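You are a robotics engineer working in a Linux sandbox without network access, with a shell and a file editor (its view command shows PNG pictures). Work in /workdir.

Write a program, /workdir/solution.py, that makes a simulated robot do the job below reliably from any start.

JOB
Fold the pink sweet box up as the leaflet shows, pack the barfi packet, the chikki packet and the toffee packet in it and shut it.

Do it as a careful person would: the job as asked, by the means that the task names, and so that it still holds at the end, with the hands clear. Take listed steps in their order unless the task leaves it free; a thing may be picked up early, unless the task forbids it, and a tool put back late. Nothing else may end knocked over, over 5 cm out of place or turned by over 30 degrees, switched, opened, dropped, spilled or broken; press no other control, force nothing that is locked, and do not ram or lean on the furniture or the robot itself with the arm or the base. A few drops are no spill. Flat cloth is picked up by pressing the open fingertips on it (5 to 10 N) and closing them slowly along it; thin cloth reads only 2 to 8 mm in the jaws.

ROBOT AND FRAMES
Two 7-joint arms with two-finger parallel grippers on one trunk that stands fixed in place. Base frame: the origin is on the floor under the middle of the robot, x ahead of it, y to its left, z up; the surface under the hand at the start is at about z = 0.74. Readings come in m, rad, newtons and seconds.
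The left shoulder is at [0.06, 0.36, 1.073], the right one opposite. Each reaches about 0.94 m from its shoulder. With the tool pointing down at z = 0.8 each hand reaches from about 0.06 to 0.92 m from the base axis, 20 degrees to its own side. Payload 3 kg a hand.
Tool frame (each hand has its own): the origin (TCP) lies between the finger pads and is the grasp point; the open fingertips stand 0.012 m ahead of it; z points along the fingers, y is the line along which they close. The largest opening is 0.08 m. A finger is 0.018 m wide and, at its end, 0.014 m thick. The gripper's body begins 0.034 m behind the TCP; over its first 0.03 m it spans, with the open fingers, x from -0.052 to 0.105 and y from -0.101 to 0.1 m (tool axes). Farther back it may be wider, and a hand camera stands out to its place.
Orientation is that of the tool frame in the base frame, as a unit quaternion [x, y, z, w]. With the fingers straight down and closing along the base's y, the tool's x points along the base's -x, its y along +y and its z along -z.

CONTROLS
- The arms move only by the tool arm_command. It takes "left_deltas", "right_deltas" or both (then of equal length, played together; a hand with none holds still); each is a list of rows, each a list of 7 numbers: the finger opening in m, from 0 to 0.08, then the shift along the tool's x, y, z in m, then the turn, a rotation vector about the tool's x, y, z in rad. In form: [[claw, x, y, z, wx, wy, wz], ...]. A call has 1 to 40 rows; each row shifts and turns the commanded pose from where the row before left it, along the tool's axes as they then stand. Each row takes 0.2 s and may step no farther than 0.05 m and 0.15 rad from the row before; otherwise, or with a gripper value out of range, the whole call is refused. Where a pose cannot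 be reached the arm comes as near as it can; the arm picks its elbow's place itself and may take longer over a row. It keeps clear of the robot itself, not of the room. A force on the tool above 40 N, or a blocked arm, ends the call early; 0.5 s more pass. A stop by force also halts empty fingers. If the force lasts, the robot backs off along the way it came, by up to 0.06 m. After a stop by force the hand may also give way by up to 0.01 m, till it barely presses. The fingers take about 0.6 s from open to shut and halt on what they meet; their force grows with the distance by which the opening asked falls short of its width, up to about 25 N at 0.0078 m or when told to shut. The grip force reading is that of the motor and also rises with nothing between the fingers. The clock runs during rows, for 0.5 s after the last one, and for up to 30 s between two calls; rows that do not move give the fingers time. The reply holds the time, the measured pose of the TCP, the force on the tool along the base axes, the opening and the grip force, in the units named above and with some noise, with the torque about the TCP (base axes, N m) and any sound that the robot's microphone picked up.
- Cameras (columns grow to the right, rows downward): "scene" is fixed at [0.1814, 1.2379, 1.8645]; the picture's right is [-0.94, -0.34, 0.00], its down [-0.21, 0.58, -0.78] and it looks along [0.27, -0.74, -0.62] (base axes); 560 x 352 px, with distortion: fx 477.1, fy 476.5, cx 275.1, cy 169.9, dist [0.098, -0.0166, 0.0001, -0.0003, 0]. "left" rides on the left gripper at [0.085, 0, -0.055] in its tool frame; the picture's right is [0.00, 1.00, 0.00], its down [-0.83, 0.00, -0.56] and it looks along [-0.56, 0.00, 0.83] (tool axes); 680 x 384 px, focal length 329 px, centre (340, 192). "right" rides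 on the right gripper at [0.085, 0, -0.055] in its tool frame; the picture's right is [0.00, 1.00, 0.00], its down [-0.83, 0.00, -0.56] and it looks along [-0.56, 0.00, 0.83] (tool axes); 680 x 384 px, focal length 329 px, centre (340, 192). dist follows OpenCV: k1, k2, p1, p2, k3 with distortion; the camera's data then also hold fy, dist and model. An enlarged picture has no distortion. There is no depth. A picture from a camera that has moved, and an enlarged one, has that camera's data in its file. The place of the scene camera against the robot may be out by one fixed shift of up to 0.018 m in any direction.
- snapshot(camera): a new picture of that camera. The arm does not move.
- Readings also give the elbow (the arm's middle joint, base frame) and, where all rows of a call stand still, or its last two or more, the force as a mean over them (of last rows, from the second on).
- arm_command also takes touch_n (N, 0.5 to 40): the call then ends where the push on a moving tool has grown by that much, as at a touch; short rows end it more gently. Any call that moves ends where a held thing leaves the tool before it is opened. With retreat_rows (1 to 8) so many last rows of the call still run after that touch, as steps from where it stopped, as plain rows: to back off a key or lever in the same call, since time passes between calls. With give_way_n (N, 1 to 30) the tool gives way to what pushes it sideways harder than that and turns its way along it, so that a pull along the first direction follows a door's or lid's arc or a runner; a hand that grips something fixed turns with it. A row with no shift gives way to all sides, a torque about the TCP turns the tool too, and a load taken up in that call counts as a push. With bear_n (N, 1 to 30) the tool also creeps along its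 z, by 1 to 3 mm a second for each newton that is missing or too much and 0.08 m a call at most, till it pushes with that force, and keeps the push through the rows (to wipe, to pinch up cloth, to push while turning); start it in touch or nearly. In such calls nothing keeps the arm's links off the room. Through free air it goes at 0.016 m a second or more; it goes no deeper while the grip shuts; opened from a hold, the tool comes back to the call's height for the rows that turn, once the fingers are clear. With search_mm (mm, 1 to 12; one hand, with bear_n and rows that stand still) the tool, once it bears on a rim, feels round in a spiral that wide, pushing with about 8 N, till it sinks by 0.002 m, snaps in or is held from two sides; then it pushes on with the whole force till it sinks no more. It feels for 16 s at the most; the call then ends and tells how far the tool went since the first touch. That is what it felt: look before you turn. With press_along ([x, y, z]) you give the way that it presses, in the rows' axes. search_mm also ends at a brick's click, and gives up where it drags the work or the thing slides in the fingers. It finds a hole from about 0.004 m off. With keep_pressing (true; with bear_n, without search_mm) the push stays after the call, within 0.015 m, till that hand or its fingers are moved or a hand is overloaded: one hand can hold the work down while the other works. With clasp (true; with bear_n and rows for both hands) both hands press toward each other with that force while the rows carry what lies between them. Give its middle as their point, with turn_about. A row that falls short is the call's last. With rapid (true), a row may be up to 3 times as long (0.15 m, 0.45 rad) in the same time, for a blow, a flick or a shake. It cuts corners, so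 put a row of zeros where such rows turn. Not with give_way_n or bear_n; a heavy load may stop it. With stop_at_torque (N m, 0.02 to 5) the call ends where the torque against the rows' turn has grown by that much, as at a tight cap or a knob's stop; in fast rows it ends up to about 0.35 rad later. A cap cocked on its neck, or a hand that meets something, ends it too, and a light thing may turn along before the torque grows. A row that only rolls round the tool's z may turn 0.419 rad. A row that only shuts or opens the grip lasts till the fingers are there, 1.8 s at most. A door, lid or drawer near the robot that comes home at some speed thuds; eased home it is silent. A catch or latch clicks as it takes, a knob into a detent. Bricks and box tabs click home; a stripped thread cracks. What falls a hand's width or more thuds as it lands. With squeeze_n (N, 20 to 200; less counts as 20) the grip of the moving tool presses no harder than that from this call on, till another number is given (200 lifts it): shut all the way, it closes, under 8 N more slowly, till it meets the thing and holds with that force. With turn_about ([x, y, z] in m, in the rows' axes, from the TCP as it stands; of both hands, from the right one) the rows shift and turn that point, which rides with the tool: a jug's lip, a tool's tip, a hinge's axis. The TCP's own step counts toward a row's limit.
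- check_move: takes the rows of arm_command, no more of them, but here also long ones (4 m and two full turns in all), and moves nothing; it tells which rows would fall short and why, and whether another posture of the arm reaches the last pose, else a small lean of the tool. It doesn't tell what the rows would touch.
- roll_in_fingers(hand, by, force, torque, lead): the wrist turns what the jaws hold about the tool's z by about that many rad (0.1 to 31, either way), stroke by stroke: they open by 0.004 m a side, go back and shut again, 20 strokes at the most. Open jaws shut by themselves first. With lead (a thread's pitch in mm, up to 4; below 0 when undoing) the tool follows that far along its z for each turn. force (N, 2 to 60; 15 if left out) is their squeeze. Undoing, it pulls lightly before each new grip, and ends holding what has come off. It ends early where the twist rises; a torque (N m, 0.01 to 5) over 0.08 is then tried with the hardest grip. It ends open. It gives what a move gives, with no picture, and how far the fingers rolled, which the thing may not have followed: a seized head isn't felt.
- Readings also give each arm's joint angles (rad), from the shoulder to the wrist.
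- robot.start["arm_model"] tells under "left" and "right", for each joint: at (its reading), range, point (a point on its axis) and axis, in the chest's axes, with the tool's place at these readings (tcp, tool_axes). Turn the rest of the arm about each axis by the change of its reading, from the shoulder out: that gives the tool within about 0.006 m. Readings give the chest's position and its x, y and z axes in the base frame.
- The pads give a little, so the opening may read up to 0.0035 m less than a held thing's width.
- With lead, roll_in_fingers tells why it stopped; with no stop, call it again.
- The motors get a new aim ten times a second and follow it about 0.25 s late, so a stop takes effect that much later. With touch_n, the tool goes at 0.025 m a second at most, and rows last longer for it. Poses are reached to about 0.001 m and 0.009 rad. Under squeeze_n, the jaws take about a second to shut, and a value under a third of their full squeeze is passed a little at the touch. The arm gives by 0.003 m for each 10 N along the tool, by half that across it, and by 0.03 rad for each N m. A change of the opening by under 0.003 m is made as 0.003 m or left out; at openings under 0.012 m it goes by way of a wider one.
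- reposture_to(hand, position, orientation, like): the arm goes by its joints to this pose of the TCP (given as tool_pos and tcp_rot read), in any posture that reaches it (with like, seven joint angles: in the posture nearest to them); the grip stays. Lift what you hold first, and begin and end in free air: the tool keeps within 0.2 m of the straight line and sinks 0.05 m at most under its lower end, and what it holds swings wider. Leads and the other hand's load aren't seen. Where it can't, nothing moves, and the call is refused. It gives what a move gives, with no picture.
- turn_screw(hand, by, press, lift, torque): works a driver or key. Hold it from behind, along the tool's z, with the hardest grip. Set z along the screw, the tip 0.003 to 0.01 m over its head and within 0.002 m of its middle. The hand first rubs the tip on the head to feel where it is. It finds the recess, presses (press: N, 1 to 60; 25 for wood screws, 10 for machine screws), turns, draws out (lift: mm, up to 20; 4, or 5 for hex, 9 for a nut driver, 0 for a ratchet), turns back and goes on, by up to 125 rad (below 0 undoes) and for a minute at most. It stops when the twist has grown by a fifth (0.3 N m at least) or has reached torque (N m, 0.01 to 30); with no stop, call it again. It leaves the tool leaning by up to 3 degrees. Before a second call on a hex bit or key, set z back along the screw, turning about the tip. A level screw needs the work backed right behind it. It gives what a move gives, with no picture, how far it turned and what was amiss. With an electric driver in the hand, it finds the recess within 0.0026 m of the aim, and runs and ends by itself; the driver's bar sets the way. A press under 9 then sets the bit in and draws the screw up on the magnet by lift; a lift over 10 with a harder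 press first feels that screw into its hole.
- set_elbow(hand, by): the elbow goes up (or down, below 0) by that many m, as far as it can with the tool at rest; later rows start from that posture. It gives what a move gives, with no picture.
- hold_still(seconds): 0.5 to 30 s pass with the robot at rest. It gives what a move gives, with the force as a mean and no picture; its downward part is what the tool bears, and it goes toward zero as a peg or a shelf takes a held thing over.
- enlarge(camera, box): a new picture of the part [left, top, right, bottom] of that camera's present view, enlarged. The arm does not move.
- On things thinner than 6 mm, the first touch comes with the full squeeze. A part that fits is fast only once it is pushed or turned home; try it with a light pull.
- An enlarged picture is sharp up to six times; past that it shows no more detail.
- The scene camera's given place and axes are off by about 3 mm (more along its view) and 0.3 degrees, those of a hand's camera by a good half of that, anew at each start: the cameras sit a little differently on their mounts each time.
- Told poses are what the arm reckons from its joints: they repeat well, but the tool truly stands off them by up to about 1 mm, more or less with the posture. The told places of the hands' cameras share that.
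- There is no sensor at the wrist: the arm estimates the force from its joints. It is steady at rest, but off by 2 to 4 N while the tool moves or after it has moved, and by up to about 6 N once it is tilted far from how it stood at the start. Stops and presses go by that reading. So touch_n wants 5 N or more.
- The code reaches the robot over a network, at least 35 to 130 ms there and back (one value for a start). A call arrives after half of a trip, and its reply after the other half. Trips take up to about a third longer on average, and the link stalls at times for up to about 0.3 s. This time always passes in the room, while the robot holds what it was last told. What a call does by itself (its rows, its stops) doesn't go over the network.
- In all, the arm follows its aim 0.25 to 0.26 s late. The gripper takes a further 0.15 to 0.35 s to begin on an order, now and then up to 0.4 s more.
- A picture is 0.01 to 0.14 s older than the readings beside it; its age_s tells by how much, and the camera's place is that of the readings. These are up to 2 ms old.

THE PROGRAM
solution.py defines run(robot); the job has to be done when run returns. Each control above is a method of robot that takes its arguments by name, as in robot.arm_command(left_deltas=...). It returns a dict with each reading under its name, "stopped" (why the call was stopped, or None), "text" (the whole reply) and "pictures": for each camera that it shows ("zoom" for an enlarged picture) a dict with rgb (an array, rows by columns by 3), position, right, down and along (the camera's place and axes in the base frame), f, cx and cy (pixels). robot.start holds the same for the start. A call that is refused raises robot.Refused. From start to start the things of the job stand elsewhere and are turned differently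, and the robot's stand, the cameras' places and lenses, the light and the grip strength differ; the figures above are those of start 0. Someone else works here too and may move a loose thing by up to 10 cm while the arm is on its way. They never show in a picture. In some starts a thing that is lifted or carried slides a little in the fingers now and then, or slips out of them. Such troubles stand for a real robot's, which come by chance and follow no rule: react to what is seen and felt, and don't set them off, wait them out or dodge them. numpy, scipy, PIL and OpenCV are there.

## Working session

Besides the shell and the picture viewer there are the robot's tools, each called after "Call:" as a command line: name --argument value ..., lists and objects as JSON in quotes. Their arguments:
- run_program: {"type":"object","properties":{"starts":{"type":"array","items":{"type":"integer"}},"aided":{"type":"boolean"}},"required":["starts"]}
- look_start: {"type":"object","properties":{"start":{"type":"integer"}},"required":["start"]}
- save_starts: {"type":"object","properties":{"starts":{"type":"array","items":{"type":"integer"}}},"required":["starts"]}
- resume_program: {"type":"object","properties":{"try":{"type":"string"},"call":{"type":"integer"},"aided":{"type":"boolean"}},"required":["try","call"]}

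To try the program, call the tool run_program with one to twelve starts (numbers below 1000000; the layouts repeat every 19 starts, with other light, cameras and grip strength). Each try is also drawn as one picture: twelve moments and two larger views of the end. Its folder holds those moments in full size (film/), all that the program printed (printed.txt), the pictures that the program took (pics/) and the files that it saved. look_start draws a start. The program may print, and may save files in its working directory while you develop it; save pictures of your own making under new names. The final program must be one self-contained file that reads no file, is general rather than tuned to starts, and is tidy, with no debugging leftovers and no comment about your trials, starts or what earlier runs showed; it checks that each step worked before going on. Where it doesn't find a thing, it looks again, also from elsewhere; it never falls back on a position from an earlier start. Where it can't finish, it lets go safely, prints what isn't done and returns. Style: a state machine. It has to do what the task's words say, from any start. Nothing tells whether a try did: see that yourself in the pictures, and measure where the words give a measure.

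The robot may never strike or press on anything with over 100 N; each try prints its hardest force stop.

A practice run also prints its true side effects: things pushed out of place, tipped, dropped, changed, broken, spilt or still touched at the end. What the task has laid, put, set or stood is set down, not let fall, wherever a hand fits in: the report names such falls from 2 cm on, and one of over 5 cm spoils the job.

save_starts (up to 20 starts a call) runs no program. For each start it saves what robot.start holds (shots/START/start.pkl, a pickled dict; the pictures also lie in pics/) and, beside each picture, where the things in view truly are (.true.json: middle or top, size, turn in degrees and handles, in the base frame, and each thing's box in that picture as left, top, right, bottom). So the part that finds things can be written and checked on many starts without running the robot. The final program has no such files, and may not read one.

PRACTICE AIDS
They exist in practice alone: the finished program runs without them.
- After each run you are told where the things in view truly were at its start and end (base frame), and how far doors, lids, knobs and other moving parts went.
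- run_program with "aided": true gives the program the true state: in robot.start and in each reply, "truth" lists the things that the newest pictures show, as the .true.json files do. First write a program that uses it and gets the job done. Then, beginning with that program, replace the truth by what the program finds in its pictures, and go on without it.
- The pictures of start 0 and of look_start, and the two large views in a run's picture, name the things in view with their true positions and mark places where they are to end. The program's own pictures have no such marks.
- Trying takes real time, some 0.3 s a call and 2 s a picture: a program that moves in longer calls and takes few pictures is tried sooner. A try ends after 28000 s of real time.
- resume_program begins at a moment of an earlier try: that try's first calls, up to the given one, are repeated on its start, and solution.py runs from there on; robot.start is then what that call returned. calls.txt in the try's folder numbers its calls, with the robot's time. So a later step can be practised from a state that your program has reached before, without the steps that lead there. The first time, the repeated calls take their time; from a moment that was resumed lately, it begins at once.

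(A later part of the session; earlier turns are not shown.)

```bash
cd /workdir && sed -n '/== roll the left wall/,/== fold the right wing/p' runs/038_start0/moves.txt | sed -E 's/ (F|B|L|T|[lr][fb]e)=[-0-9]+//g' | cut -c1-150 | awk 'NR>2' | head -105; grep -n "def roll" -A45 dev/prim.py | head -90
```

```text
#204 368.5 r[-54.6 -62.9  43.9] F[ 0.1 -0.3 12.3] g3.0  true[ 0.1 -0.7] -0.1
#205 369.3 l[ 10.2 199.8 229.7] F[-0.9  1.2  1. ] g80.0  true[ 0.1 -0.7] -0.1
#207 372.8 l[ -1.  270.1 169.7] F[2.3 0.4 1.4] g65.0  true[ 0.  -0.4] -0.1
#208 374.6 l[ -0.5 290.5  14. ] F[-0.9  1.6  0.7] g65.0  true[ 0.2 -0.4] -0.2
#209 376.0 l[ -1.1 289.8   6.3] F[-1.2  1.2  6.1] g64.8  true[ 0.2 -0.4] -0.2
#210 376.7 l[ -1.2 289.4   6.6] F[0.1 0.9 0.9] g65.0  true[ 0.2 -0.4] -0.2
#211 378.7 l[ -0.9 284.2   7.2] F[0.6 6.9 1.7] g63.5  true[ 0.3 -0.6] -0.2
#212 382.4 l[ -1.1 244.   91. ] F[3.3 2.4 2.2] g64.5  li=16 lt=42 lo=2 true[ 0.3 -1.5] -0.2
#213 384.1 l[ -0.9 279.1  72.6] F[ 1.7  1.3 -0.4] g65.0  li=2 lt=16 true[ 0.3 -1.4] -0.3
#214 386.3 l[ -3.9 295.4   5.3] F[0.7 0.3 0.8] g65.0  li=2 lt=16 true[ 0.3 -1.4] -0.3
#215 388.6 l[ -3.6 276.4  27.2] F[ 0.5  0.4 -1.4] g65.0  li=5 lt=21 lo=3 true[ 0.3 -1.5] -0.3
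#216 394.0 l[ -3.8 131.1  75.6] F[0.4 4.1 0.2] g65.0  li=14 lt=70 lo=46 true[ 0.3 -1.4] -0.2
#217 396.2 l[-4.2 73.9 71.1] F[ 0.   2.4 -0.4] g65.3  lt=63 li=9 lo=86 true[ 0.3 -1.5] -0.2
#218 398.8 l[-3.4 81.8 39.5] F[-0.1 -1.5  1.1] g28.3  li=77 lo=90 lt=78 true[ 0.3 -1.5] -0.2
#219 400.1 l[-3.3 79.8 29.2] F[-0.3  1.4  3.8] g28.3  li=77 lo=90 lt=80 true[ 0.3 -1.5] -0.2
#220 401.6 l[-3.4 86.1 30. ] F[-0.8  3.2  5. ] g15.0  li=98 lo=90 lt=74 true[ 0.4 -1.6] -0.2
#222 404.1 l[-4.1 89.1 30.3] F[ 0.9 -2.8 -1.1] g9.7  li=111 lo=90 lt=69 true[ 0.1 -0.5] -0.0
#224 406.1 l[-3.9 89.9 30. ] F[-1.3  2.   4.9] g9.2  li=107 lo=90 lt=73 true[ 0.4 -0.5] -0.2
#226 408.5 l[-3.6 88.1 30.4] F[0.8 0.1 0. ] g24.3  li=107 lo=90 lt=73 true[ 0.4 -0.5] -0.2
#228 411.4 l[ -4.2  88.  110.3] F[0.7 1.1 0.3] g24.3  lt=73 li=107 lo=90 true[ 0.3 -0.5] -0.2
#229 412.7 l[ -2.7  88.  110.8] F[0.9 0.8 0.5] g0.0  lt=73 li=107 lo=90 true[ 0.3 -0.5] -0.2
#230 414.1 l[-3.1 88.1 79.6] F[ 1.   0.7 -0.4] g0.0  lt=73 li=107 lo=90 true[ 0.3 -0.5] -0.2
#231 415.0 l[-2.2 88.1 75.9] F[0.7 1.1 4.2] g0.0  lt=77 li=103 lo=90 true[ 0.4 -0.5] -0.2
#232 415.8 l[-2.2 87.9 75.4] F[-0.6  2.   7.6] g0.0  lt=80 li=100 lo=90 true[ 0.4 -0.5] -0.2
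#233 416.6 l[-2.3 87.7 75.3] F[-3.7  1.4 13. ] g0.0  lt=80 li=99 lo=90 true[ 0.4 -0.5] -0.2
#234 417.3 l[-2.3 87.3 75. ] F[-3.   0.3 17. ] g0.0  lt=82 li=97 lo=90 true[ 0.3 -0.5] -0.2
#235 418.1 l[-2.4 87.  74.6] F[-4.8  1.5 20.4] g0.0  lt=86 li=94 lo=90 true[ 0.3 -0.5] -0.2
#236 420.1 l[ -9.6 180.2 150. ] F[0.8 1.3 0.7] g0.0  lt=85 lo=90 true[ 0.4 -0.4] -0.2
#237 423.2 l[ 11.4 200.4 229.9] F[ 0.3 -0.9 -1.1] g80.0  true[ 0.4 -0.4] -0.3
== roll the right wall
#239 424.9 r[-54.6 -63.6  43.4] F[1.3 0.8 3.3] g3.0  true[-0.1 -1.6] 0.0
#240 426.8 r[-55.2 -65.   42.4] F[1.5 1.2 0.1] g30.0  true[-0.3 -1.7] 0.1
#241 428.7 r[-55.6 -64.6 180.6] F[ 1.7  0.9 -0.2] g30.0  lt=85 true[-0.3 -1.7] 0.1
#242 429.9 r[ -51.2 -180.6  210.2] F[0.8 2.6 0. ] g30.0  lt=85 lo=90 true[-0.1 -1.6] 0.0
#243 431.4 r[   9.7 -200.7  229.9] F[0.6 1.1 0.7] g80.0  lt=85 lo=90 li=94 true[-0.1 -1.7] 0.0
#244 432.1 r[   9.6 -200.7  229.7] F[0.6 1.2 0.8] g80.0  lt=85 lo=90 li=94 true[-0.1 -1.7] 0.0
#246 434.9 l[-57.3  62.1 110.8] F[ 0.7  1.  -0.2] g45.0  lt=85 li=94 lo=90 true[ 0.2 -2.7] 0.2
#247 435.7 r[  10.4 -200.6  230. ] F[1.1 0.9 0.6] g80.0  lt=85 li=94 lo=90 true[ 0.2 -2.7] 0.2
#249 439.3 l[-56.7  62.2  46.3] F[-0.   2.1 -0.4] g45.0  li=94 lt=85 lo=90 true[ 0.2 -2.2] 0.2
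#250 440.6 l[-55.   62.2  46.3] F[-0.9  0.9 -1.3] g3.0  li=94 lt=85 lo=90 true[-1.4 -1.6] -0.2
#251 441.4 l[-55.3  62.2  47.1] F[-0.3 -0.2 -0.7] g3.0 r[  10.2 -200.3  230. ] F[1.  0.9 0.8] g80.0  li=94 lt=85 lo=90 true[-1.5 -1.7] -0.2
#252 443.3 l[-55.1  61.8  46.8] F[-0.   1.7 -1.1] g3.0 r[   9.8 -200.9  228.8] F[ 0.8 -0.3  3.1] g80.0  li=94 lt=85 lo=90 true[-1.4 -2. ] -0.0
#253 444.1 l[-54.9  61.9  46.7] F[ 0.   1.7 -1. ] g3.0 r[   9.3 -201.   229. ] F[ 0.7 -0.2  3.1] g80.0  li=94 lt=85 lo=90 true[-1.4 -2. ] -0.1
#254 444.9 l[-54.5  62.   46.6] F[ 1.5  1.2 -0.6] g3.0 r[   9.5 -200.7  229.1] F[ 0.5 -0.2  3.3] g80.0  li=94 lt=85 lo=90 true[-0.7 -1.9] -0.2
#255 445.8 l[-54.4  62.1  46.2] F[ 1.2 -1.6  8.2] g3.0  li=94 lt=85 lo=90 true[-0.7 -2. ] -0.1
#256 446.6 l[-54.3  62.1  46.2] F[-1.1  0.2 13.7] g3.0  li=94 lt=85 lo=90 true[-0.6 -1.9] -0.2
#257 447.3 r[   9.3 -200.8  229.4] F[ 1.1 -0.1  3.1] g80.0  li=94 lt=85 lo=90 true[-0.6 -1.9] -0.2
#259 451.0 r[  -0.7 -271.2  169.7] F[-0.3  1.7  0.7] g65.0  li=94 lt=85 lo=90 true[ 0.5 -2.5] 0.1
#260 452.8 r[  -0.9 -291.9   14.4] F[0.3 0.7 1.8] g65.0  li=94 lt=85 lo=90 true[ 0.4 -2.6] 0.0
#261 454.1 r[  -0.8 -291.8    6.5] F[-0.8 -1.9  9.5] g64.3  li=94 lt=85 lo=90 true[ 0.4 -2.6] 0.0
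#262 454.9 r[  -0.9 -292.1    6.8] F[ 1.4 -0.2  3.5] g64.8  li=94 lt=85 lo=90 true[ 0.4 -2.6] 0.0
#263 456.8 r[  -0.2 -287.7    6.7] F[-0.8 -7.4  5.5] g63.5  li=94 lt=85 lo=90 true[ 0.4 -2.5] 0.0
#264 460.6 r[  -0.5 -244.2   90.3] F[ 1.7 -3.3  0. ] g64.3  li=94 lt=85 lo=90 ri=19 rt=43 true[ 0.3 -1.8] -0.1
#265 462.3 r[  -1.2 -278.9   71.4] F[-0.4  0.9  0.8] g65.0  li=94 lt=85 lo=90 ri=5 rt=17 true[ 0.2 -2. ] -0.2
#266 464.5 r[  -3.5 -296.6    5.2] F[0.9 0.9 2.4] g65.0  li=94 lt=85 lo=90 ri=5 rt=17 true[ 0.2 -2. ] -0.2
#267 466.9 r[  -3.7 -277.8   26.7] F[ 1.4  0.2 -0.3] g64.8  li=94 lt=85 lo=90 ri=8 rt=21 true[ 1.  -1.8] 0.3
#268 472.2 r[  -3.6 -131.8   75.1] F[ 1.3 -2.7  0. ] g64.8  ri=17 rt=69 ro=47 li=94 lt=85 lo=90 true[ 0.9 -1.8] 0.1
#269 474.4 r[ -3.9 -74.5  69.6] F[ 1.9 -1.2 -0.1] g65.0  rt=60 ri=11 ro=88 li=94 lt=85 lo=90 true[ 1.1 -1.7] 0.3
#270 477.5 r[ -4.4 -83.6  38.4] F[1.5 1.4 2.9] g28.8  ri=54 ro=90 rt=99 li=94 lt=85 lo=90 true[ 1.1 -1. ] 0.3
#271 478.8 r[ -3.8 -81.2  27.6] F[ 0.7 -1.8  5.4] g29.0  ri=58 ro=90 rt=99 li=94 lt=85 lo=90 true[ 1.1 -0.9] 0.3
#272 480.3 r[ -4.4 -84.9  28. ] F[-2.   2.2  2.9] g22.2  ri=70 ro=89 rt=94 li=94 lt=85 lo=90 true[ 1.1 -0.9] 0.3
#274 483.0 r[ -4.4 -90.8  29.9] F[-3.2  0.8  1.6] g11.5  ri=107 ro=90 rt=70 li=94 lt=85 lo=90 true[ 1.1 -2.4] 0.3
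#276 485.1 r[ -2.8 -91.   30.1] F[-2.  -2.4  8. ] g10.5  ri=109 ro=90 rt=69 li=94 lt=85 lo=90 true[ 1.7 -2. ] 0.7
#278 487.4 r[ -4.1 -88.2  29.6] F[1.  2.4 3.2] g24.5  ri=93 ro=89 rt=72 li=94 lt=85 lo=90 true[ 1.7 -1.9] 0.6
#280 490.5 r[ -4.2 -88.5 109.3] F[-0.5  1.8  0.9] g24.3  ri=60 li=94 lt=85 lo=90 rt=54 true[ 1.1 -2.4] 0.3
#281 491.8 r[ -2.8 -88.  109.5] F[-0.8  1.4  0.9] g0.0  ri=60 li=94 lt=85 lo=90 rt=54 true[ 1.1 -2.4] 0.3
#282 493.1 r[ -2.7 -88.2  79.3] F[-0.5  1.4  2.9] g0.0  ri=61 li=94 rt=55 lt=85 lo=90 ro=51 true[ 1.1 -2.4] 0.3
#283 494.1 r[ -3.  -87.4  76.6] F[-3.2 -0.5  7.2] g0.0  ri=62 rt=56 li=94 lt=85 lo=90 ro=51 true[ 1.1 -2.4] 0.3
#284 494.8 r[ -3.  -87.4  76.4] F[-1.8  0.9  8.9] g0.0  ri=63 rt=55 li=94 lt=85 lo=90 ro=51 true[ 1.1 -2.4] 0.3
#285 495.6 r[ -2.9 -87.2  75.9] F[-3.3 -0.5 12.3] g0.0  ri=67 rt=51 li=94 lt=85 lo=90 ro=51 true[ 1.1 -2.4] 0.3
#286 496.4 r[ -3.  -87.   75.2] F[-4.3 -1.7 15.7] g0.0  ri=71 rt=48 li=94 lt=85 lo=90 ro=52 true[ 1.1 -2.4] 0.3
#287 497.1 r[ -3.  -86.7  74.9] F[-4.7 -2.2 17.5] g0.0  ri=72 rt=46 li=94 lt=85 lo=90 ro=52 true[ 1.1 -2.5] 0.3
#288 499.1 r[  -9.5 -180.2  150.8] F[0.4 1.5 0.4] g0.0  li=94 lt=85 lo=90 rt=48 ri=61 true[ 1.1 -2.5] 0.3
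#289 502.2 r[  11.7 -199.4  230.5] F[ 0.7  1.2 -0.1] g79.5  li=94 lt=85 lo=90 true[ 1.2 -2.5] 0.2
#291 503.6 l[-53.6  60.8  46.1] F[-0.1  0.8 12.2] g3.0  li=94 lt=85 lo=90 true[ 0.1 -3.1] 0.0
#292 504.4 r[  10.6 -200.2  230.4] F[-0.   0.6  0. ] g79.5  li=94 lt=85 lo=90 true[ 0.1 -3.1] 0.0
#294 507.9 r[  -0.2 -270.6  170.7] F[0.9 1.7 0. ] g64.5  li=94 lt=85 lo=90 rt=48 true[-0.1 -3.4] -0.0
#295 509.6 r[   0.4 -290.8   15. ] F[0.2 1.1 0.9] g64.5  li=94 lt=85 lo=90 rt=48 true[-0.1 -3.4] 0.0
#296 511.0 r[  -0.1 -291.1    6.4] F[-0.8  0.2  6.3] g64.3  li=94 lt=85 lo=90 rt=48 true[-0.1 -3.4] -0.0
#297 511.8 r[  -0.2 -291.3    6.6] F[0.6 1.  2.8] g64.5  li=94 lt=85 lo=90 rt=48 true[-0.1 -3.4] -0.0
#298 513.7 r[  -0.4 -267.5    6.6] F[ 0.1 -0.3  1.5] g64.5  li=94 lt=85 lo=90 rt=48 ro=51 true[-0.  -3.5] 0.1
#299 515.1 r[  -0.4 -297.9    5.5] F[-1.5  2.7  1.8] g64.5  li=94 lt=85 lo=90 rt=48 true[-0.1 -3.4] 0.0
#300 516.9 r[  -4.2 -295.4    5.4] F[ 0.2 -0.3  1.4] g64.5  li=94 lt=85 lo=90 rt=48 true[-0.4 -3.4] -0.1
#301 519.2 r[  -3.4 -276.3   27. ] F[0.3 1.1 0. ] g64.5  li=94 lt=85 lo=90 rt=48 ro=51 true[-0.4 -3.4] -0.1
#302 524.6 r[  -3.8 -130.2   75.3] F[ 0.6  0.  -0.1] g64.5  rt=48 ri=61 ro=51 li=94 lt=85 lo=90 true[-0.4 -3.2] -0.2
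#303 526.8 r[ -3.7 -74.2  69.1] F[-0.1 -1.6 -0.9] g65.0  rt=48 ri=61 ro=90 li=94 lt=85 lo=90 true[-0.  -2.6] 0.1
#304 529.8 r[ -4.  -82.8  37.7] F[-0.   1.1  2.2] g28.3  ri=82 ro=88 rt=73 li=94 lt=85 lo=90 true[ 0.4 -0.4] 0.4
#305 531.2 r[ -3.8 -80.7  29. ] F[-0.9 -3.1  6.5] g29.0  ri=80 ro=90 rt=77 li=94 lt=85 lo=90 true[ 0.4 -0.5] 0.4
#306 532.6 r[ -3.2 -86.1  28.8] F[ 1.2 -1.4  4. ] g18.5  ri=87 ro=89 rt=82 li=94 lt=85 lo=90 true[ 0.7 -0. ] 0.7
#308 535.2 r[ -4.6 -89.9  29.9] F[-3.7  1.3  0. ] g10.5  ri=109 ro=90 rt=69 li=94 lt=85 lo=90 true[-0.  -1.4] 0.1
#310 537.2 r[ -3.6 -90.6  29.7] F[-3.6 -4.   6.8] g9.5  ri=106 ro=90 rt=74 li=94 lt=85 lo=90 true[ 0.4 -1.1] 0.5
#312 539.5 r[ -3.8 -87.6  29.8] F[-0.1 -0.3  0.4] g24.5  ri=103 ro=90 rt=76 li=94 lt=85 lo=90 true[ 0.4 -1. ] 0.5
#314 542.7 r[ -4.2 -88.  108.7] F[-0.6  0.5  0.1] g24.5  rt=77 li=94 lt=85 lo=90 ri=102 ro=90 true[ 0.4 -1.3] 0.4
#315 543.9 r[ -3.2 -87.7 110.2] F[0.1 0.4 0.4] g0.0  rt=77 li=94 lt=85 lo=90 ri=102 ro=90 true[ 0.4 -1.3] 0.4
#316 545.3 r[ -2.8 -87.1  79.1] F[ 1.5 -0.6  1.5] g0.0  rt=77 ri=102 ro=90 li=94 lt=85 lo=90 true[ 0.4 -1.3] 0.4
#317 546.3 r[ -3.  -87.1  75.1] F[ 2.2 -0.1  3.6] g0.0  rt=80 ri=99 ro=90 li=94 lt=85 lo=90 true[ 0.4 -1.3] 0.4
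#318 547.0 r[ -3.  -86.8  74.8] F[ 1.5 -0.7  7.4] g0.0  rt=80 ri=99 ro=90 li=94 lt=85 lo=90 true[ 0.4 -1.3] 0.4
#319 547.8 r[ -3.  -86.8  74.7] F[ 0.  -0.5 10.4] g0.0  rt=80 ri=99 ro=90 li=94 lt=85 lo=90 true[ 0.4 -1.3] 0.4
#320 548.5 r[ -3.2 -86.4  74.6] F[-0.8 -0.8 12.2] g0.0  rt=80 ri=99 ro=90 li=94 lt=85 lo=90 true[ 0.4 -1.3] 0.4
#321 549.3 r[ -3.2 -86.2  74.1] F[-1.9 -2.3 15.1] g0.0  rt=84 ri=96 ro=90 li=94 lt=85 lo=90 true[ 0.4 -1.3] 0.4
#322 550.1 r[ -3.  -86.1  73.8] F[-3.8 -4.2 19. ] g0.0  rt=89 ri=91 ro=90 li=94 lt=85 lo=90 true[ 0.4 -1.3] 0.4
#323 552.0 r[  -9.7 -179.6  150.3] F[ 0.4  2.  -1.3] g0.0  li=94 lt=85 lo=90 rt=89 true[ 0.3 -1.2] 0.5
#324 555.2 r[  10.8 -198.8  230.3] F[-0.4  0.2  0.1] g80.0  li=94 lt=85 lo=90 true[ 0.1 -1.2] 0.4
== fold the right wing
167:def roll(A,s):
168-    h=HAND[s]; n=np.array([0,s,0.]); R=ori(180); pt=lead(R,n,0.065)
169-    A.go(h,(0,250*s,150),R,0.065)
170-    edge_lift(A,h,(0,167*s),(0,s),72.3,R,N=8,top=64,dl=0.35,g=0.065)
171-    A.snap(h); A.show(' lifted',h)
172-    A.path(h,[((0,248*s,30),R),((0,248*s,1.5),R)],pt=pt,step=0.01)
173-    A.path(h,[((0,238*s,1.5),R),((0,235*s,15),R),((0,231*s,30),tilt(R,n,4))],pt=pt,step=0.005); A.show(' up',h,pt)
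174-    up,over=side_path(s)
175-    for W in (up,over[:3],over[3:]):
176-        A.run({h:[(*A.W(p,R),g) for p,R,g in W]},step=0.008); A.show(' roll',h)
177-    def trail_at(v,z,lam,g,gc=None):
178-        R=tilt(ori(180),n,lam); y=R[:,1]*s
179-        return np.array([-4,v*s,z])-y*g/2,R,(g if gc is None else gc)/1000
180-    A.go(h,*trail_at(95,27.5,0,30),step=0.003); A.show(' low',h)
181-    A.go(h,*trail_at(95,27.5,0,19,0),step=0.003); A.last=A.r.hold_still(seconds=0.5); A.show(' shut',h)
182-    for lam,z in ((4,30),(0,27)):
183-        A.go(h,*trail_at(94.7,z,lam,10,0),step=0.003); A.last=A.r.hold_still(seconds=0.5); A.show(f' lam{lam}',h)
184-    A.go(h,*trail_at(100,30,0,24));A.last=A.r.hold_still(seconds=1); A.show(' open',h)
185-    rise(A,h,110); A.show(' off',h)
186-def move_box(A,h,to):
187-    s=1 if h=='left' else -1
188-    A.setbox(*to); A.go(h,(-55,62*s,47),ori(90*s,(0,18*s)),step=0.012,ang=0.04); bear(A,h,(0,0,12)); A.show('moved',h)
189-def seat(A,s,N=20):
190-    h=HAND[s]; R=ori(180)
191-    A.path(h,[((-3,88*s,100),R)],0.0); A.go(h,(-3,88*s,79),R,step=0.01)
192-    for z in (74,72,70,68,66):
193-        A.go(h,(-3,88*s,z),R,step=0.003); A.show(f' seat{z}',h)
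194-        if 'click' in str(A.last.get('heard')) or force(A,h)[2]>N: break
195-    rise(A,h,110); A.show(' off',h)
196-def wing(A,s,top=156,z=133):
197-    h=HAND[s]; R=ori(90*s,(0,80*s)); ys=-np.sign(R[0,1])
198-    def pose(w,e,g,du=0):
199-        p=(54-e*np.sin(D(w))+1.4*np.cos(D(w))+du,s*(83.6+e*np.cos(D(w))+1.4*np.sin(D(w))),z)
200-        return (*A.W(p,R,(0,ys*(g/2+(13.5 if w<=90 else 0)),12.6)),g/1000)
201-    p,Rw,g=pose(0,45,60,14); v=A.B@[0,s,0]
202-    A.elbow(h,0.2)
203-    for lean in (35,55,70):
204-        A.go(h,(40,190*s,170),ori(90*s,(0,lean*s)),0.06); A.show(' lean',h); A.elbow(h,0.2)
205-    A.run({h:[(p+v*0.04,Rw,g),(p,Rw,g)]},step=0.03); A.snap(h); A.show(' behind',h)
206-    for W in ([(0,45,60),(15,45,60,-3),(30,45,60,-5)],[(45,46,60,-5),(60,47,60,-4)],[(75,49,60,-2),(90,50,60)],[(105,38,60),(120,40,60)],[(130,39,52),(140,39,40),(148,39,29),(top,39,2.8+39*np.sin(D(top)))]):
207-        A.run({h:[pose(*w) for w in W]},step=0.006); A.show(f' w{W[-1][0]}',h)
208-    A.last=A.r.hold_still(seconds=6); A.snap(h); A.show(' dwell',h)
209-    p,Rw,g=pose(95,38,60)
210-    A.run({h:[pose(140,39,40),pose(120,40,60),(p,Rw,g),(p+v*0.07,Rw,g),(*A.W((20,190*s,170),ori(90*s,(0,40*s))),0.06)]},step=0.02); A.snap(h); A.show(' off',h)
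211-def flap(A,v=38,back=108,lean=22):
212-    h='left'
```

```bash
cd /workdir && for s in 4 9; do sed -n '/== roll the left wall/,$p' runs/038_start$s/moves.txt | sed -E 's/ (F|L|T|r[fb]e)=[-0-9]+//g' | cut -c1-130 | awk 'NR>3' | head -$((s==4?56:14)); echo; done; grep -n "def side_path" -B2 -A16 dev/prim.py
```

```text
#203 370.7 r[-54.8 -62.8  43.8] F[-0.1  0.1 12.3] g2.9  B=81 lfe=87 true[-0.8  0.7] 0.0
#204 371.5 l[  9.9 199.8 229.9] F[ 0.3 -0.2 -0.7] g80.0  B=81 lfe=87 true[-0.9  0.7] 0.0
#206 375.3 l[ -0.  269.9 170.1] F[ 0.3 -0.4 -0.2] g65.0  B=80 lfe=87 lbe=86 true[-0.9  0.7] 0.1
#207 377.1 l[  0.5 291.6  15.5] F[ 0.7  0.5 -1.2] g65.0  B=80 true[-0.9  0.5] 0.1
#208 378.5 l[ -0.1 291.5   5.3] F[ 0.  -0.1  2.7] g65.0  B=80 true[-0.9  0.7] 0.1
#209 379.3 l[  0.3 292.    5.4] F[ 0.  -0.3  0.9] g65.0  B=80 true[-1.1  0.7] 0.1
#210 381.3 l[  0.5 285.1   5.9] F[ 2.3  7.2 -1.4] g64.0  B=80 true[-1.   0.2] -0.1
#211 385.1 l[  0.3 242.5  88.9] F[0.5 2.9 0.8] g64.5  li=16 lt=46 B=80 true[-1.2 -0.3] -0.1
#212 386.7 l[  0.6 277.6  71.3] F[-0.2 -0.2 -0.4] g65.0  B=80 lt=18 true[-1.1 -0.2] -0.2
#213 388.8 l[ -4.2 297.2   3.9] F[-1.1  0.3  0.3] g65.0  lt=18 B=80 true[-1.8 -0.3] 0.1
#214 391.2 l[ -4.2 277.5  26.3] F[ 0.3  0.5 -1.3] g65.0  li=4 lt=23 B=80 lo=2 true[-1.5 -0.1] -0.1
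#215 396.6 l[ -5.2 130.8  74. ] F[ 1.2 -0.4  0.8] g65.0  li=14 lt=72 lo=46 lfe=86 lbe=86 true[-1.7  0.2] 0.2
#216 398.8 l[-5.4 74.7 68.4] F[0.4 4.  0.7] g65.3  lt=64 li=8 lo=87 lfe=89 lbe=89 B=80 true[-1.7  0.4] 0.2
#217 401.8 l[-5.  83.7 37.1] F[-0.5 -0.3  0.4] g27.8  li=80 lo=89 lt=76 lfe=89 lbe=89 B=80 true[-1.2 -0.1] -0.2
#218 403.2 l[-5.  81.5 28. ] F[-1.3  0.1  5.6] g31.0  li=82 lo=89 lfe=89 lt=75 lbe=89 B=80 true[-1.2 -0.1] -0.2
#219 404.7 l[-5.  89.9 28.7] F[-1.5  6.   8.6] g9.2  li=112 lo=90 lfe=90 lt=68 lbe=90 B=81 true[-1.2 -0.4] -0.2
#221 406.8 l[-5.6 90.3 29. ] F[-1.  -2.4  0.5] g9.3  li=115 lo=90 lfe=90 lt=65 lbe=90 B=81 true[-1.1  0.6] -0.0
#223 408.9 l[-5.5 91.  28.8] F[-3.3 -1.1  6.3] g9.2  li=112 lo=90 lfe=90 lt=68 lbe=90 B=81 true[-1.2  0.7] -0.1
#225 411.2 l[-5.5 90.1 28.7] F[ 0.1 -0.1  1.4] g24.1  lo=90 li=102 lfe=90 lt=67 lbe=90 B=81 true[-1.2  0.7] -0.1
#227 414.4 l[ -5.5  88.7 108.9] F[0.8 1.5 0. ] g24.1  li=66 lt=41 lfe=87 lbe=86 lo=51 true[-1.2  0.8] 0.0
#228 415.7 l[ -3.5  88.8 109.9] F[-0.5  1.1 -0.3] g0.0  li=66 lt=41 lfe=87 lbe=86 lo=51 true[-1.1  0.8] 0.0
#229 417.1 l[-4.  88.6 79. ] F[-0.2  1.6  0.3] g0.0  li=72 lt=44 lfe=87 lbe=86 lo=50 true[-1.7  0.9] 0.2
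#230 418.1 l[-3.9 87.8 77.5] F[-4.2  0.6  8.8] g0.0  li=73 lt=44 lfe=87 lbe=88 lo=50 B=80 true[-1.6  0.8] 0.2
#231 418.9 l[-4.1 86.8 76.7] F[-5.1 -0.2 11. ] g0.0  li=75 lt=42 lfe=87 lbe=89 lo=51 B=80 true[-1.7  0.8] 0.2
#232 419.7 l[-3.8 86.4 76.1] F[-5.  -1.2 15.2] g0.0  li=77 lt=40 lfe=87 lbe=90 lo=51 B=81 true[-1.7  0.8] 0.2
#233 420.4 l[-3.9 86.  75.6] F[-7.4 -2.  17.9] g0.0  li=79 lt=38 lfe=87 lbe=92 lo=52 B=81 true[-1.7  0.9] 0.2
#234 422.4 l[-10.5 180.6 150.1] F[0.3 0.3 0.3] g0.0  lt=38 li=66 B=81 lo=50 true[-1.7  0.7] 0.2
#235 425.6 l[  9.5 199.7 230.2] F[ 1.   0.9 -1.2] g79.6  B=80 lfe=87 true[-1.4  0.7] -0.0
#237 427.1 r[-54.9 -62.9  42.9] F[ 0.  -0.2 11.9] g2.9  B=80 lfe=87 true[-1.3  0.1] -0.1
#238 427.9 l[  9.7 200.4 230.2] F[ 1.2  0.6 -1.5] g79.6  B=80 lfe=87 true[-1.3  0.1] -0.0
#240 431.4 l[  0.3 269.8 170.2] F[ 0.6 -0.8 -1. ] g64.6  B=80 lfe=87 lt=38 true[-0.2  0. ] -0.0
#241 433.2 l[  0.9 291.5  15.8] F[ 0.2 -0.1 -0.2] g64.6  B=80 lt=38 lfe=87 true[-0.1  0. ] -0.0
#242 434.6 l[  1.4 291.3   5.2] F[-1.1  0.6  0.7] g64.6  B=80 lt=38 lfe=87 true[-0.1  0. ] -0.0
#243 435.4 l[  1.3 291.3   5.9] F[-0.3 -0.2 -1.9] g64.6  B=80 lt=38 lfe=87 true[-0.1  0. ] 0.1
#244 437.4 l[  1.1 268.5   6.5] F[ 0.5  1.  -1. ] g64.6  B=80 lt=38 lo=50 true[-0.6 -0. ] 0.3
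#245 438.9 l[  0.8 299.5   4.8] F[-0.7 -0.2 -0.9] g64.6  B=80 lfe=87 lt=38 true[-0.1  0. ] 0.1
#246 440.7 l[ -3.8 296.1   5.3] F[ 0.  -0.4 -0.6] g64.6  B=80 lfe=86 lt=38 true[-0.1  0. ] 0.1
#247 443.1 l[ -4.  276.2  27. ] F[-0.6  0.2 -0.5] g64.6  B=80 lt=38 lo=50 true[-0.1  0. ] 0.1
#248 449.3 l[ -5.4 130.1  74.7] F[-0.1  0.8  0.3] g64.6  lt=38 li=66 lo=50 lfe=86 lbe=86 true[-0.  0.] 0.1
#249 452.2 l[-5.7 73.1 68.7] F[ 0.5  2.2 -1.1] g64.6  lt=38 li=66 lo=89 lfe=89 lbe=89 B=80 true[-0.1 -0. ] 0.1
#250 456.4 l[-6.  83.3 36.8] F[ 0.6 -2.2 -0.2] g27.3  li=96 lo=89 lt=61 lfe=89 lbe=89 B=80 true[-0.  -0.8] 0.0
#251 458.6 l[-5.4 82.3 28.7] F[-0.6  4.8  6.4] g29.5  li=93 lo=90 lfe=90 lt=67 lbe=93 B=80 true[ 0.3 -1.4] -0.2
#252 459.6 l[-4.7 87.4 28.4] F[-0.9  5.4  8.8] g9.3  li=112 lo=90 lfe=90 lt=68 lbe=90 B=80 true[ 1.1 -3.1] -0.4
#254 461.7 l[-6.1 88.9 28.9] F[ 0.3 -4.5 -0.8] g9.2  li=116 lo=90 lfe=90 lt=64 lbe=90 B=80 true[-0.  -1.1] 0.1
#256 463.7 l[-5.8 89.5 29. ] F[-3.6 -2.2  7.6] g9.0  li=116 lo=90 lfe=90 lt=64 lbe=90 B=81 true[ 0.  -1.1] 0.1
#258 466.1 l[-6.  88.4 29.1] F[-0.6 -0.4  2.9] g24.1  lo=90 li=105 lfe=90 lt=63 lbe=90 B=81 true[ 0.2 -1. ] 0.0
#260 469.3 l[ -6.2  87.9 109.8] F[ 0.2  0.1 -0.5] g24.0  li=69 lt=42 lfe=87 lbe=86 lo=51 true[-0.  -0.5] 0.1
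#261 470.6 l[ -4.3  87.7 109.2] F[0.2 0.1 0. ] g0.0  li=69 lt=42 lfe=87 lbe=86 lo=51 true[ 0.  -0.4] 0.1
#262 472.0 l[-3.9 87.8 78.5] F[-0.4  0.2 -1.4] g0.0  li=73 lt=43 lfe=87 lbe=86 lo=51 true[-0.  -0.5] 0.1
#263 473.0 l[-4.  86.9 76.8] F[-2.7 -1.9  7.4] g0.0  li=74 lt=43 lfe=87 lbe=88 lo=51 B=80 true[-0.  -0.4] 0.1
#264 473.8 l[-4.  86.9 76.4] F[-3.3 -1.9  9.5] g0.0  li=76 lt=41 lfe=87 lbe=88 lo=51 B=80 true[-0.  -0.5] 0.1
#265 474.5 l[-4.  86.2 75.9] F[-5.1 -2.5 13.6] g0.0  li=78 lt=38 lfe=87 lbe=89 lo=52 B=80 true[-0.  -0.4] 0.1
#266 475.3 l[-4.1 85.3 75.3] F[-7.2 -3.8 17.3] g0.0  li=80 lt=37 lfe=87 lbe=91 lo=52 B=80 true[ 0.  -0.4] 0.1
#267 478.1 l[-10.  179.6 150.1] F[-0.   0.2 -1.5] g0.0  lt=37 li=69 B=80 lo=51 true[-0.  -0.3] 0.1
#268 481.4 l[ 10.3 198.8 230.5] F[-1.   0.7 -1.3] g80.0  B=80 lfe=87 true[ 0.1 -0.7] 0.0
#270 482.8 r[-55.3 -62.4  42. ] F[-0.6 -2.  12.9] g2.9  B=80 lfe=87 true[-1.1  0.8] -0.0

#203 391.1 l[ 10.6 199.8 230.3] F[-1.1 -1.6  0.6] g80.0  B=82 lfe=62 lbe=86 true[-0.4 -0.7] -0.3
#205 394.9 l[  0.2 269.8 170.6] F[-0.4 -1.2  0.4] g65.0  B=82 lfe=62 lbe=86 true[-0.4 -0.8] -0.2
#206 396.8 l[ -0.1 291.4  14.3] F[-1.2 -1.   0.8] g65.0  B=82 lfe=62 true[-0.3 -1.1] -0.2
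#207 398.2 l[ -0.5 291.5   6.8] F[-2.8 -1.2  6.9] g65.0  B=82 lfe=62 true[-0.3 -1.2] -0.2
#208 399.1 l[ -0.6 291.4   7.2] F[-0.5 -1.7  1.8] g65.0  B=82 lfe=62 true[-0.3 -1.3] -0.2
#209 401.1 l[  0.1 283.3   7.8] F[-1.7  6.3  2.5] g64.0  B=82 lfe=62 true[-0.2 -1.6] -0.3
#210 405.0 l[  0.2 238.6  89.9] F[-0.7  1.5  2.4] g64.6  li=42 lt=22 B=82 lfe=62 true[-0.1 -2.4] -0.3
#211 406.7 l[  0.3 274.3  71.8] F[-0.7 -1.3  0.7] g65.0  li=17 B=81 lt=6 lfe=62 true[-0.4 -2.4] -0.2
#212 408.9 l[ -4.6 296.9   5.2] F[ 0.6 -2.2  1. ] g65.0  li=17 B=81 lt=6 lfe=62 true[-0.3 -2.3] -0.2
#213 411.4 l[ -4.2 277.8  27.1] F[-0.7 -1.2  0.3] g65.0  li=18 lt=8 B=81 lfe=62 true[-0.4 -2. ] -0.1
#214 416.8 l[ -3.7 131.4  74.8] F[-1.  -1.3  1.1] g65.0  lfe=62 lbe=86 lt=6 li=17 B=81 true[-0.3 -2.1] -0.2
#215 419.1 l[-3.9 74.4 68.9] F[-0.9 -1.1  1.8] g65.0  lfe=81 lbe=86 lt=6 B=81 li=17 true[-0.4 -2.1] -0.2
#216 421.8 l[-2.8 83.7 37. ] F[-0.4 -1.2  0.6] g28.5  lfe=80 lbe=86 lt=6 B=81 li=17 true[-0.3 -2.1] -0.3
#217 423.7 l[-3.4 81.  27. ] F[-0.2 -0.4  0.7] g28.5  lfe=83 lbe=86 lt=6 B=81 li=17 true[-0.1 -2.2] -0.4

82-def drop_front(A,s):
83-    h=HAND[s]; bear(A,h,(0,0,0),n=1); nudge(A,h,(0,0,0),g=0.03); rise(A,h,130)
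84:def side_path(s,u=-4):
85-    """(pose of the hand's centre at the fingertips, R, g)"""
86-    n=np.array([0,s,0.]); W=[]
87-    def lead_at(v,z,lam,g):
88-        R=tilt(ori(180),n,lam); y=R[:,1]*s
89-        return np.array([u,v*s,z])+y*(g/2+13.5),R,g/1000
90-    def trail_at(v,z,lam,g):
91-        R=tilt(ori(180),n,lam); y=R[:,1]*s
92-        return np.array([u,v*s,z])-y*g/2,R,g/1000
93-    up=[lead_at(*a,65) for a in ((222,52,10),(208,73,17),(188,92,25),(160,106,33),(128,112,40),(98,108,45))]
94-    over=[trail_at(*a) for a in ((125,43,45,65),(110,45,45,65),(97,47,45,65),(97,47,36,58),(97,46,27,51),(97,44,18,44),(97,42,9,36),(97,38,0,28))]
95-    return up,over
96-def about(P,a,p,R):
97-    Q=Rv([0,D(a),0]); P=np.array([P[0],0,P[1]]); return Q@(np.array(p,float)-P)+P,Q@R
98-def part(A,name):
99-    for t in A.last['truth']:
100-        if t['name'].endswith(name): return np.round(A.B.T@(np.array(t['centre'])-A.O)*1000)
```

```bash
cd /workdir && ls runs/038_start9 runs/038_start9/film; grep -n -E "^#(12[3-7]|13[5-9]|18[1-4]) " runs/038_start9/moves.txt | cut -c1-150; head -3 runs/038_start9/calls.txt | cut -c1-300; sed -n 1,60p dev/sim.py
```

```text
runs/038_start9:
calls.txt
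film
film.png
log.txt
moves.txt
pics
printed.txt
rec.pkl
solution.py
states.txt

runs/038_start9/film:
00_0s.png
01_28s.png
02_52s.png
03_92s.png
04_124s.png
05_157s.png
06_200s.png
07_251s.png
08_313s.png
09_441s.png
10_548s.png
11_644s.png
106:#123 243.9 r[ 34.5 -44.6  40.9] F[-0.1 -1.1  0.8] g19.8  rbe=150 B=70 F=90 true[ 1.6 -1.7] -0.2
107:#125 253.6 r[ -9.2 -81.3  90.7] F[0.5 0.7 0.5] g19.8  F=90 rbe=87 B=70 true[ 1.5 -1.7] -0.2
108:#126 256.9 r[ -59.3 -150.4  129.3] F[ 0.2  0.7 -0.4] g19.8  F=90 B=70 rbe=87 true[ 1.4 -1.8] -0.2
109:#127 258.4 r[   8.5 -200.5  230. ] F[0.2 0.9 1.2] g80.0  F=90 B=70 rbe=87 true[ 1.4 -1.9] -0.3
115:#135 266.5 r[-110.7 -128.7   36.4] F[-0.1  0.8  1. ] g60.2  F=90 B=70 rbe=87 true[ 1.  -2.5] -0.1
116:#136 270.4 r[-46.8 -90.8  36.5] F[ 0.6 -1.7  1.9] g60.2  rfe=109 F=89 rbe=87 B=70 true[ 2.3 -1.7] 0.7
117:#137 273.6 r[-46.4 -90.6  36. ] F[ 2.1 -1.   1.3] g23.0  rfe=123 F=90 rbe=87 B=70 true[ 0.9 -2.5] -0.4
118:#139 283.1 r[ -48.7 -104.5   36.2] F[1.2 0.7 1.1] g40.3  rfe=89 F=90 rbe=87 B=70 true[ 0.9 -2.5] -0.2
154:#181 350.7 l[-109.8  129.2   35. ] F[ 1.2 -0.2  0.3] g60.2  rfe=73 F=90 rbe=87 B=70 lbe=86 true[ 0.1 -1.2] -0.2
155:#182 355.4 l[-46.3  94.   36. ] F[-1.4  0.2 -0.2] g60.2  lfe=97 rfe=73 F=90 lbe=86 rbe=87 B=70 true[ 1.2 -1.9] -0.9
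156:#183 359.1 l[-45.8  93.5  36.2] F[ 0.2  1.1 -0.3] g23.0  lfe=105 rfe=73 F=90 lbe=86 rbe=87 B=70 true[-0.6 -1.1] 0.1
1 1.3 s arm_command
2 3.0 s arm_command
3 3.1 s snapshot
"""offline clearance / IK checker; all in mm in the box frame"""
import numpy as np, cv2, pickle
from scipy.spatial.transform import Rotation as Rot
D=np.radians
def Rv(v): return Rot.from_rotvec(v).as_matrix()
def Rz(a): return Rv([0,0,a])
DOWN=np.diag([-1.,1.,-1.])
def ori(cam,lean=(0,0)): return Rv([-D(lean[1]),D(lean[0]),0])@Rz(D(cam)+np.pi)@DOWN
def rect(u0,u1,v0,v1): return [(u0,v0),(u1,v0),(u1,v1),(u0,v1)]
PAN={'base':(None,None,None,rect(-54,54,-93.3,93.3)),
 'F':('base',(-54,0),(0,1),rect(-124.4,-54,-90,90)),
 'B':('base',(54,0),(0,-1),rect(54,125,-90,90)),
 'L':('B',(125,0),(0,-1),rect(125,229.7,-82.5,82.5)),
 'T':('L',(229.7,0),(0,-1),[(229.7,-77),(274,-77),(288,-71),(294,-57),(294,57),(288,71),(274,77),(229.7,77)])}
for n,s in (('l',1),('r',-1)):
    m=lambda P:[(u,v*s) for u,v in P]
    ear=[(57,90),(122.3,90),(120.8,115),(106.2,139.5),(61,139.5),(57,135.5)]
    PAN[n+'fe']=('F',(0,90*s),(s,0),m([(-u,v) for u,v in ear]))
    PAN[n+'be']=('B',(0,90*s),(s,0),m(ear))
    PAN[n+'o']=('base',(0,93.3*s),(s,0),m(rect(-55.5,55.5,93.3,164.2)))
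    PAN[n+'t']=(n+'o',(0,164.2*s),(s,0),m(rect(-55.5,55.5,164.2,171.1)))
    PAN[n+'i']=(n+'t',(0,171.1*s),(s,0),m([(-51,171.1),(51,171.1),(48,239.3),(39,242.5),(-39,242.5),(-48,239.3)]))
    PAN[n+'w']=('L',(0,82.2*s),(s,0),m([(127,82.2),(131,97),(136,107),(147,122),(158,133),(172,143.3),(200,143.3),(223,82.2)]))
def frames(ang):
    T={}
    for k,(par,p,a,_) in PAN.items():
        if par is None: T[k]=(np.eye(3),np.array([0,0,1.4])); continue
        R=Rv(np.array([*a,0.])*D(ang.get(k,0))); p=np.array([*p,0.]); R0,t0=T[par]
        T[k]=(R0@R,R0@(p-R@p)+t0)
    return T
def at(ang,k,u,v,w=0):
    R,t=frames(ang)[k]; return R@np.array([u,v,w],float)+t
SAMP={}
for k,(_,_,_,P) in PAN.items():
    P=np.array(P,float); pts=[]
    for a,b in zip(P,np.roll(P,-1,0)): pts+=list(np.linspace(a,b,int(np.linalg.norm(b-a)/3)+2))
    for u in np.arange(P[:,0].min(),P[:,0].max(),4):
        for v in np.arange(P[:,1].min(),P[:,1].max(),4):
            if cv2.pointPolygonTest(P.astype('f4'),(float(u),float(v)),False)>0: pts.append((u,v))
    SAMP[k]=np.c_[np.array(pts),np.zeros(len(pts))]
def parts(g):
    h=g/2; P={}
    for n,s in (('+',1),('-',-1)):
        y=lambda a,b:sorted((s*(h+a),s*(h+b)))
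        P['tip'+n]=[(-9,9),y(0,13.5),(-5.4,12.6)]
        P['shank'+n]=[(-10,10),y(2,18),(-16,-5.4)]; P['shank2'+n]=[(-10.5,10.5),y(2,26),(-34,-16)]
    P.update(body=[(-23,23),(-102,102),(-50,-34)],body2=[(-32,32),(-102,102),(-98,-50)],box=[(-52,-30),(-20,20),(-80,-40)],
             cam=[(70,105),(-22,22),(-75,-40)],brk=[(30,70),(-15,15),(-90,-60)])
    return {k:np.array(v,float) for k,v in P.items()}
def tcp(p,R,pt=(0,0,12)): return np.array(p,float)-R@np.array(pt,float)
def sdbox(Q,b):
    q=np.abs(Q-b.mean(1))-(b[:,1]-b[:,0])/2
def corners(b): return np.array([[x,y,z] for x in b[0] for y in b[1] for z in b[2]])
def clear(ang,p,R,g,pt=(0,0,12),lim=6):
    """list of (distance, hand part, panel) under lim"""
    o=tcp(p,R,pt); T=frames(ang); out=[]; H=parts(g)
    for k,S in SAMP.items():
        Q=(S@T[k][0].T+T[k][1]-o)@R
        for n,b in H.items():
```

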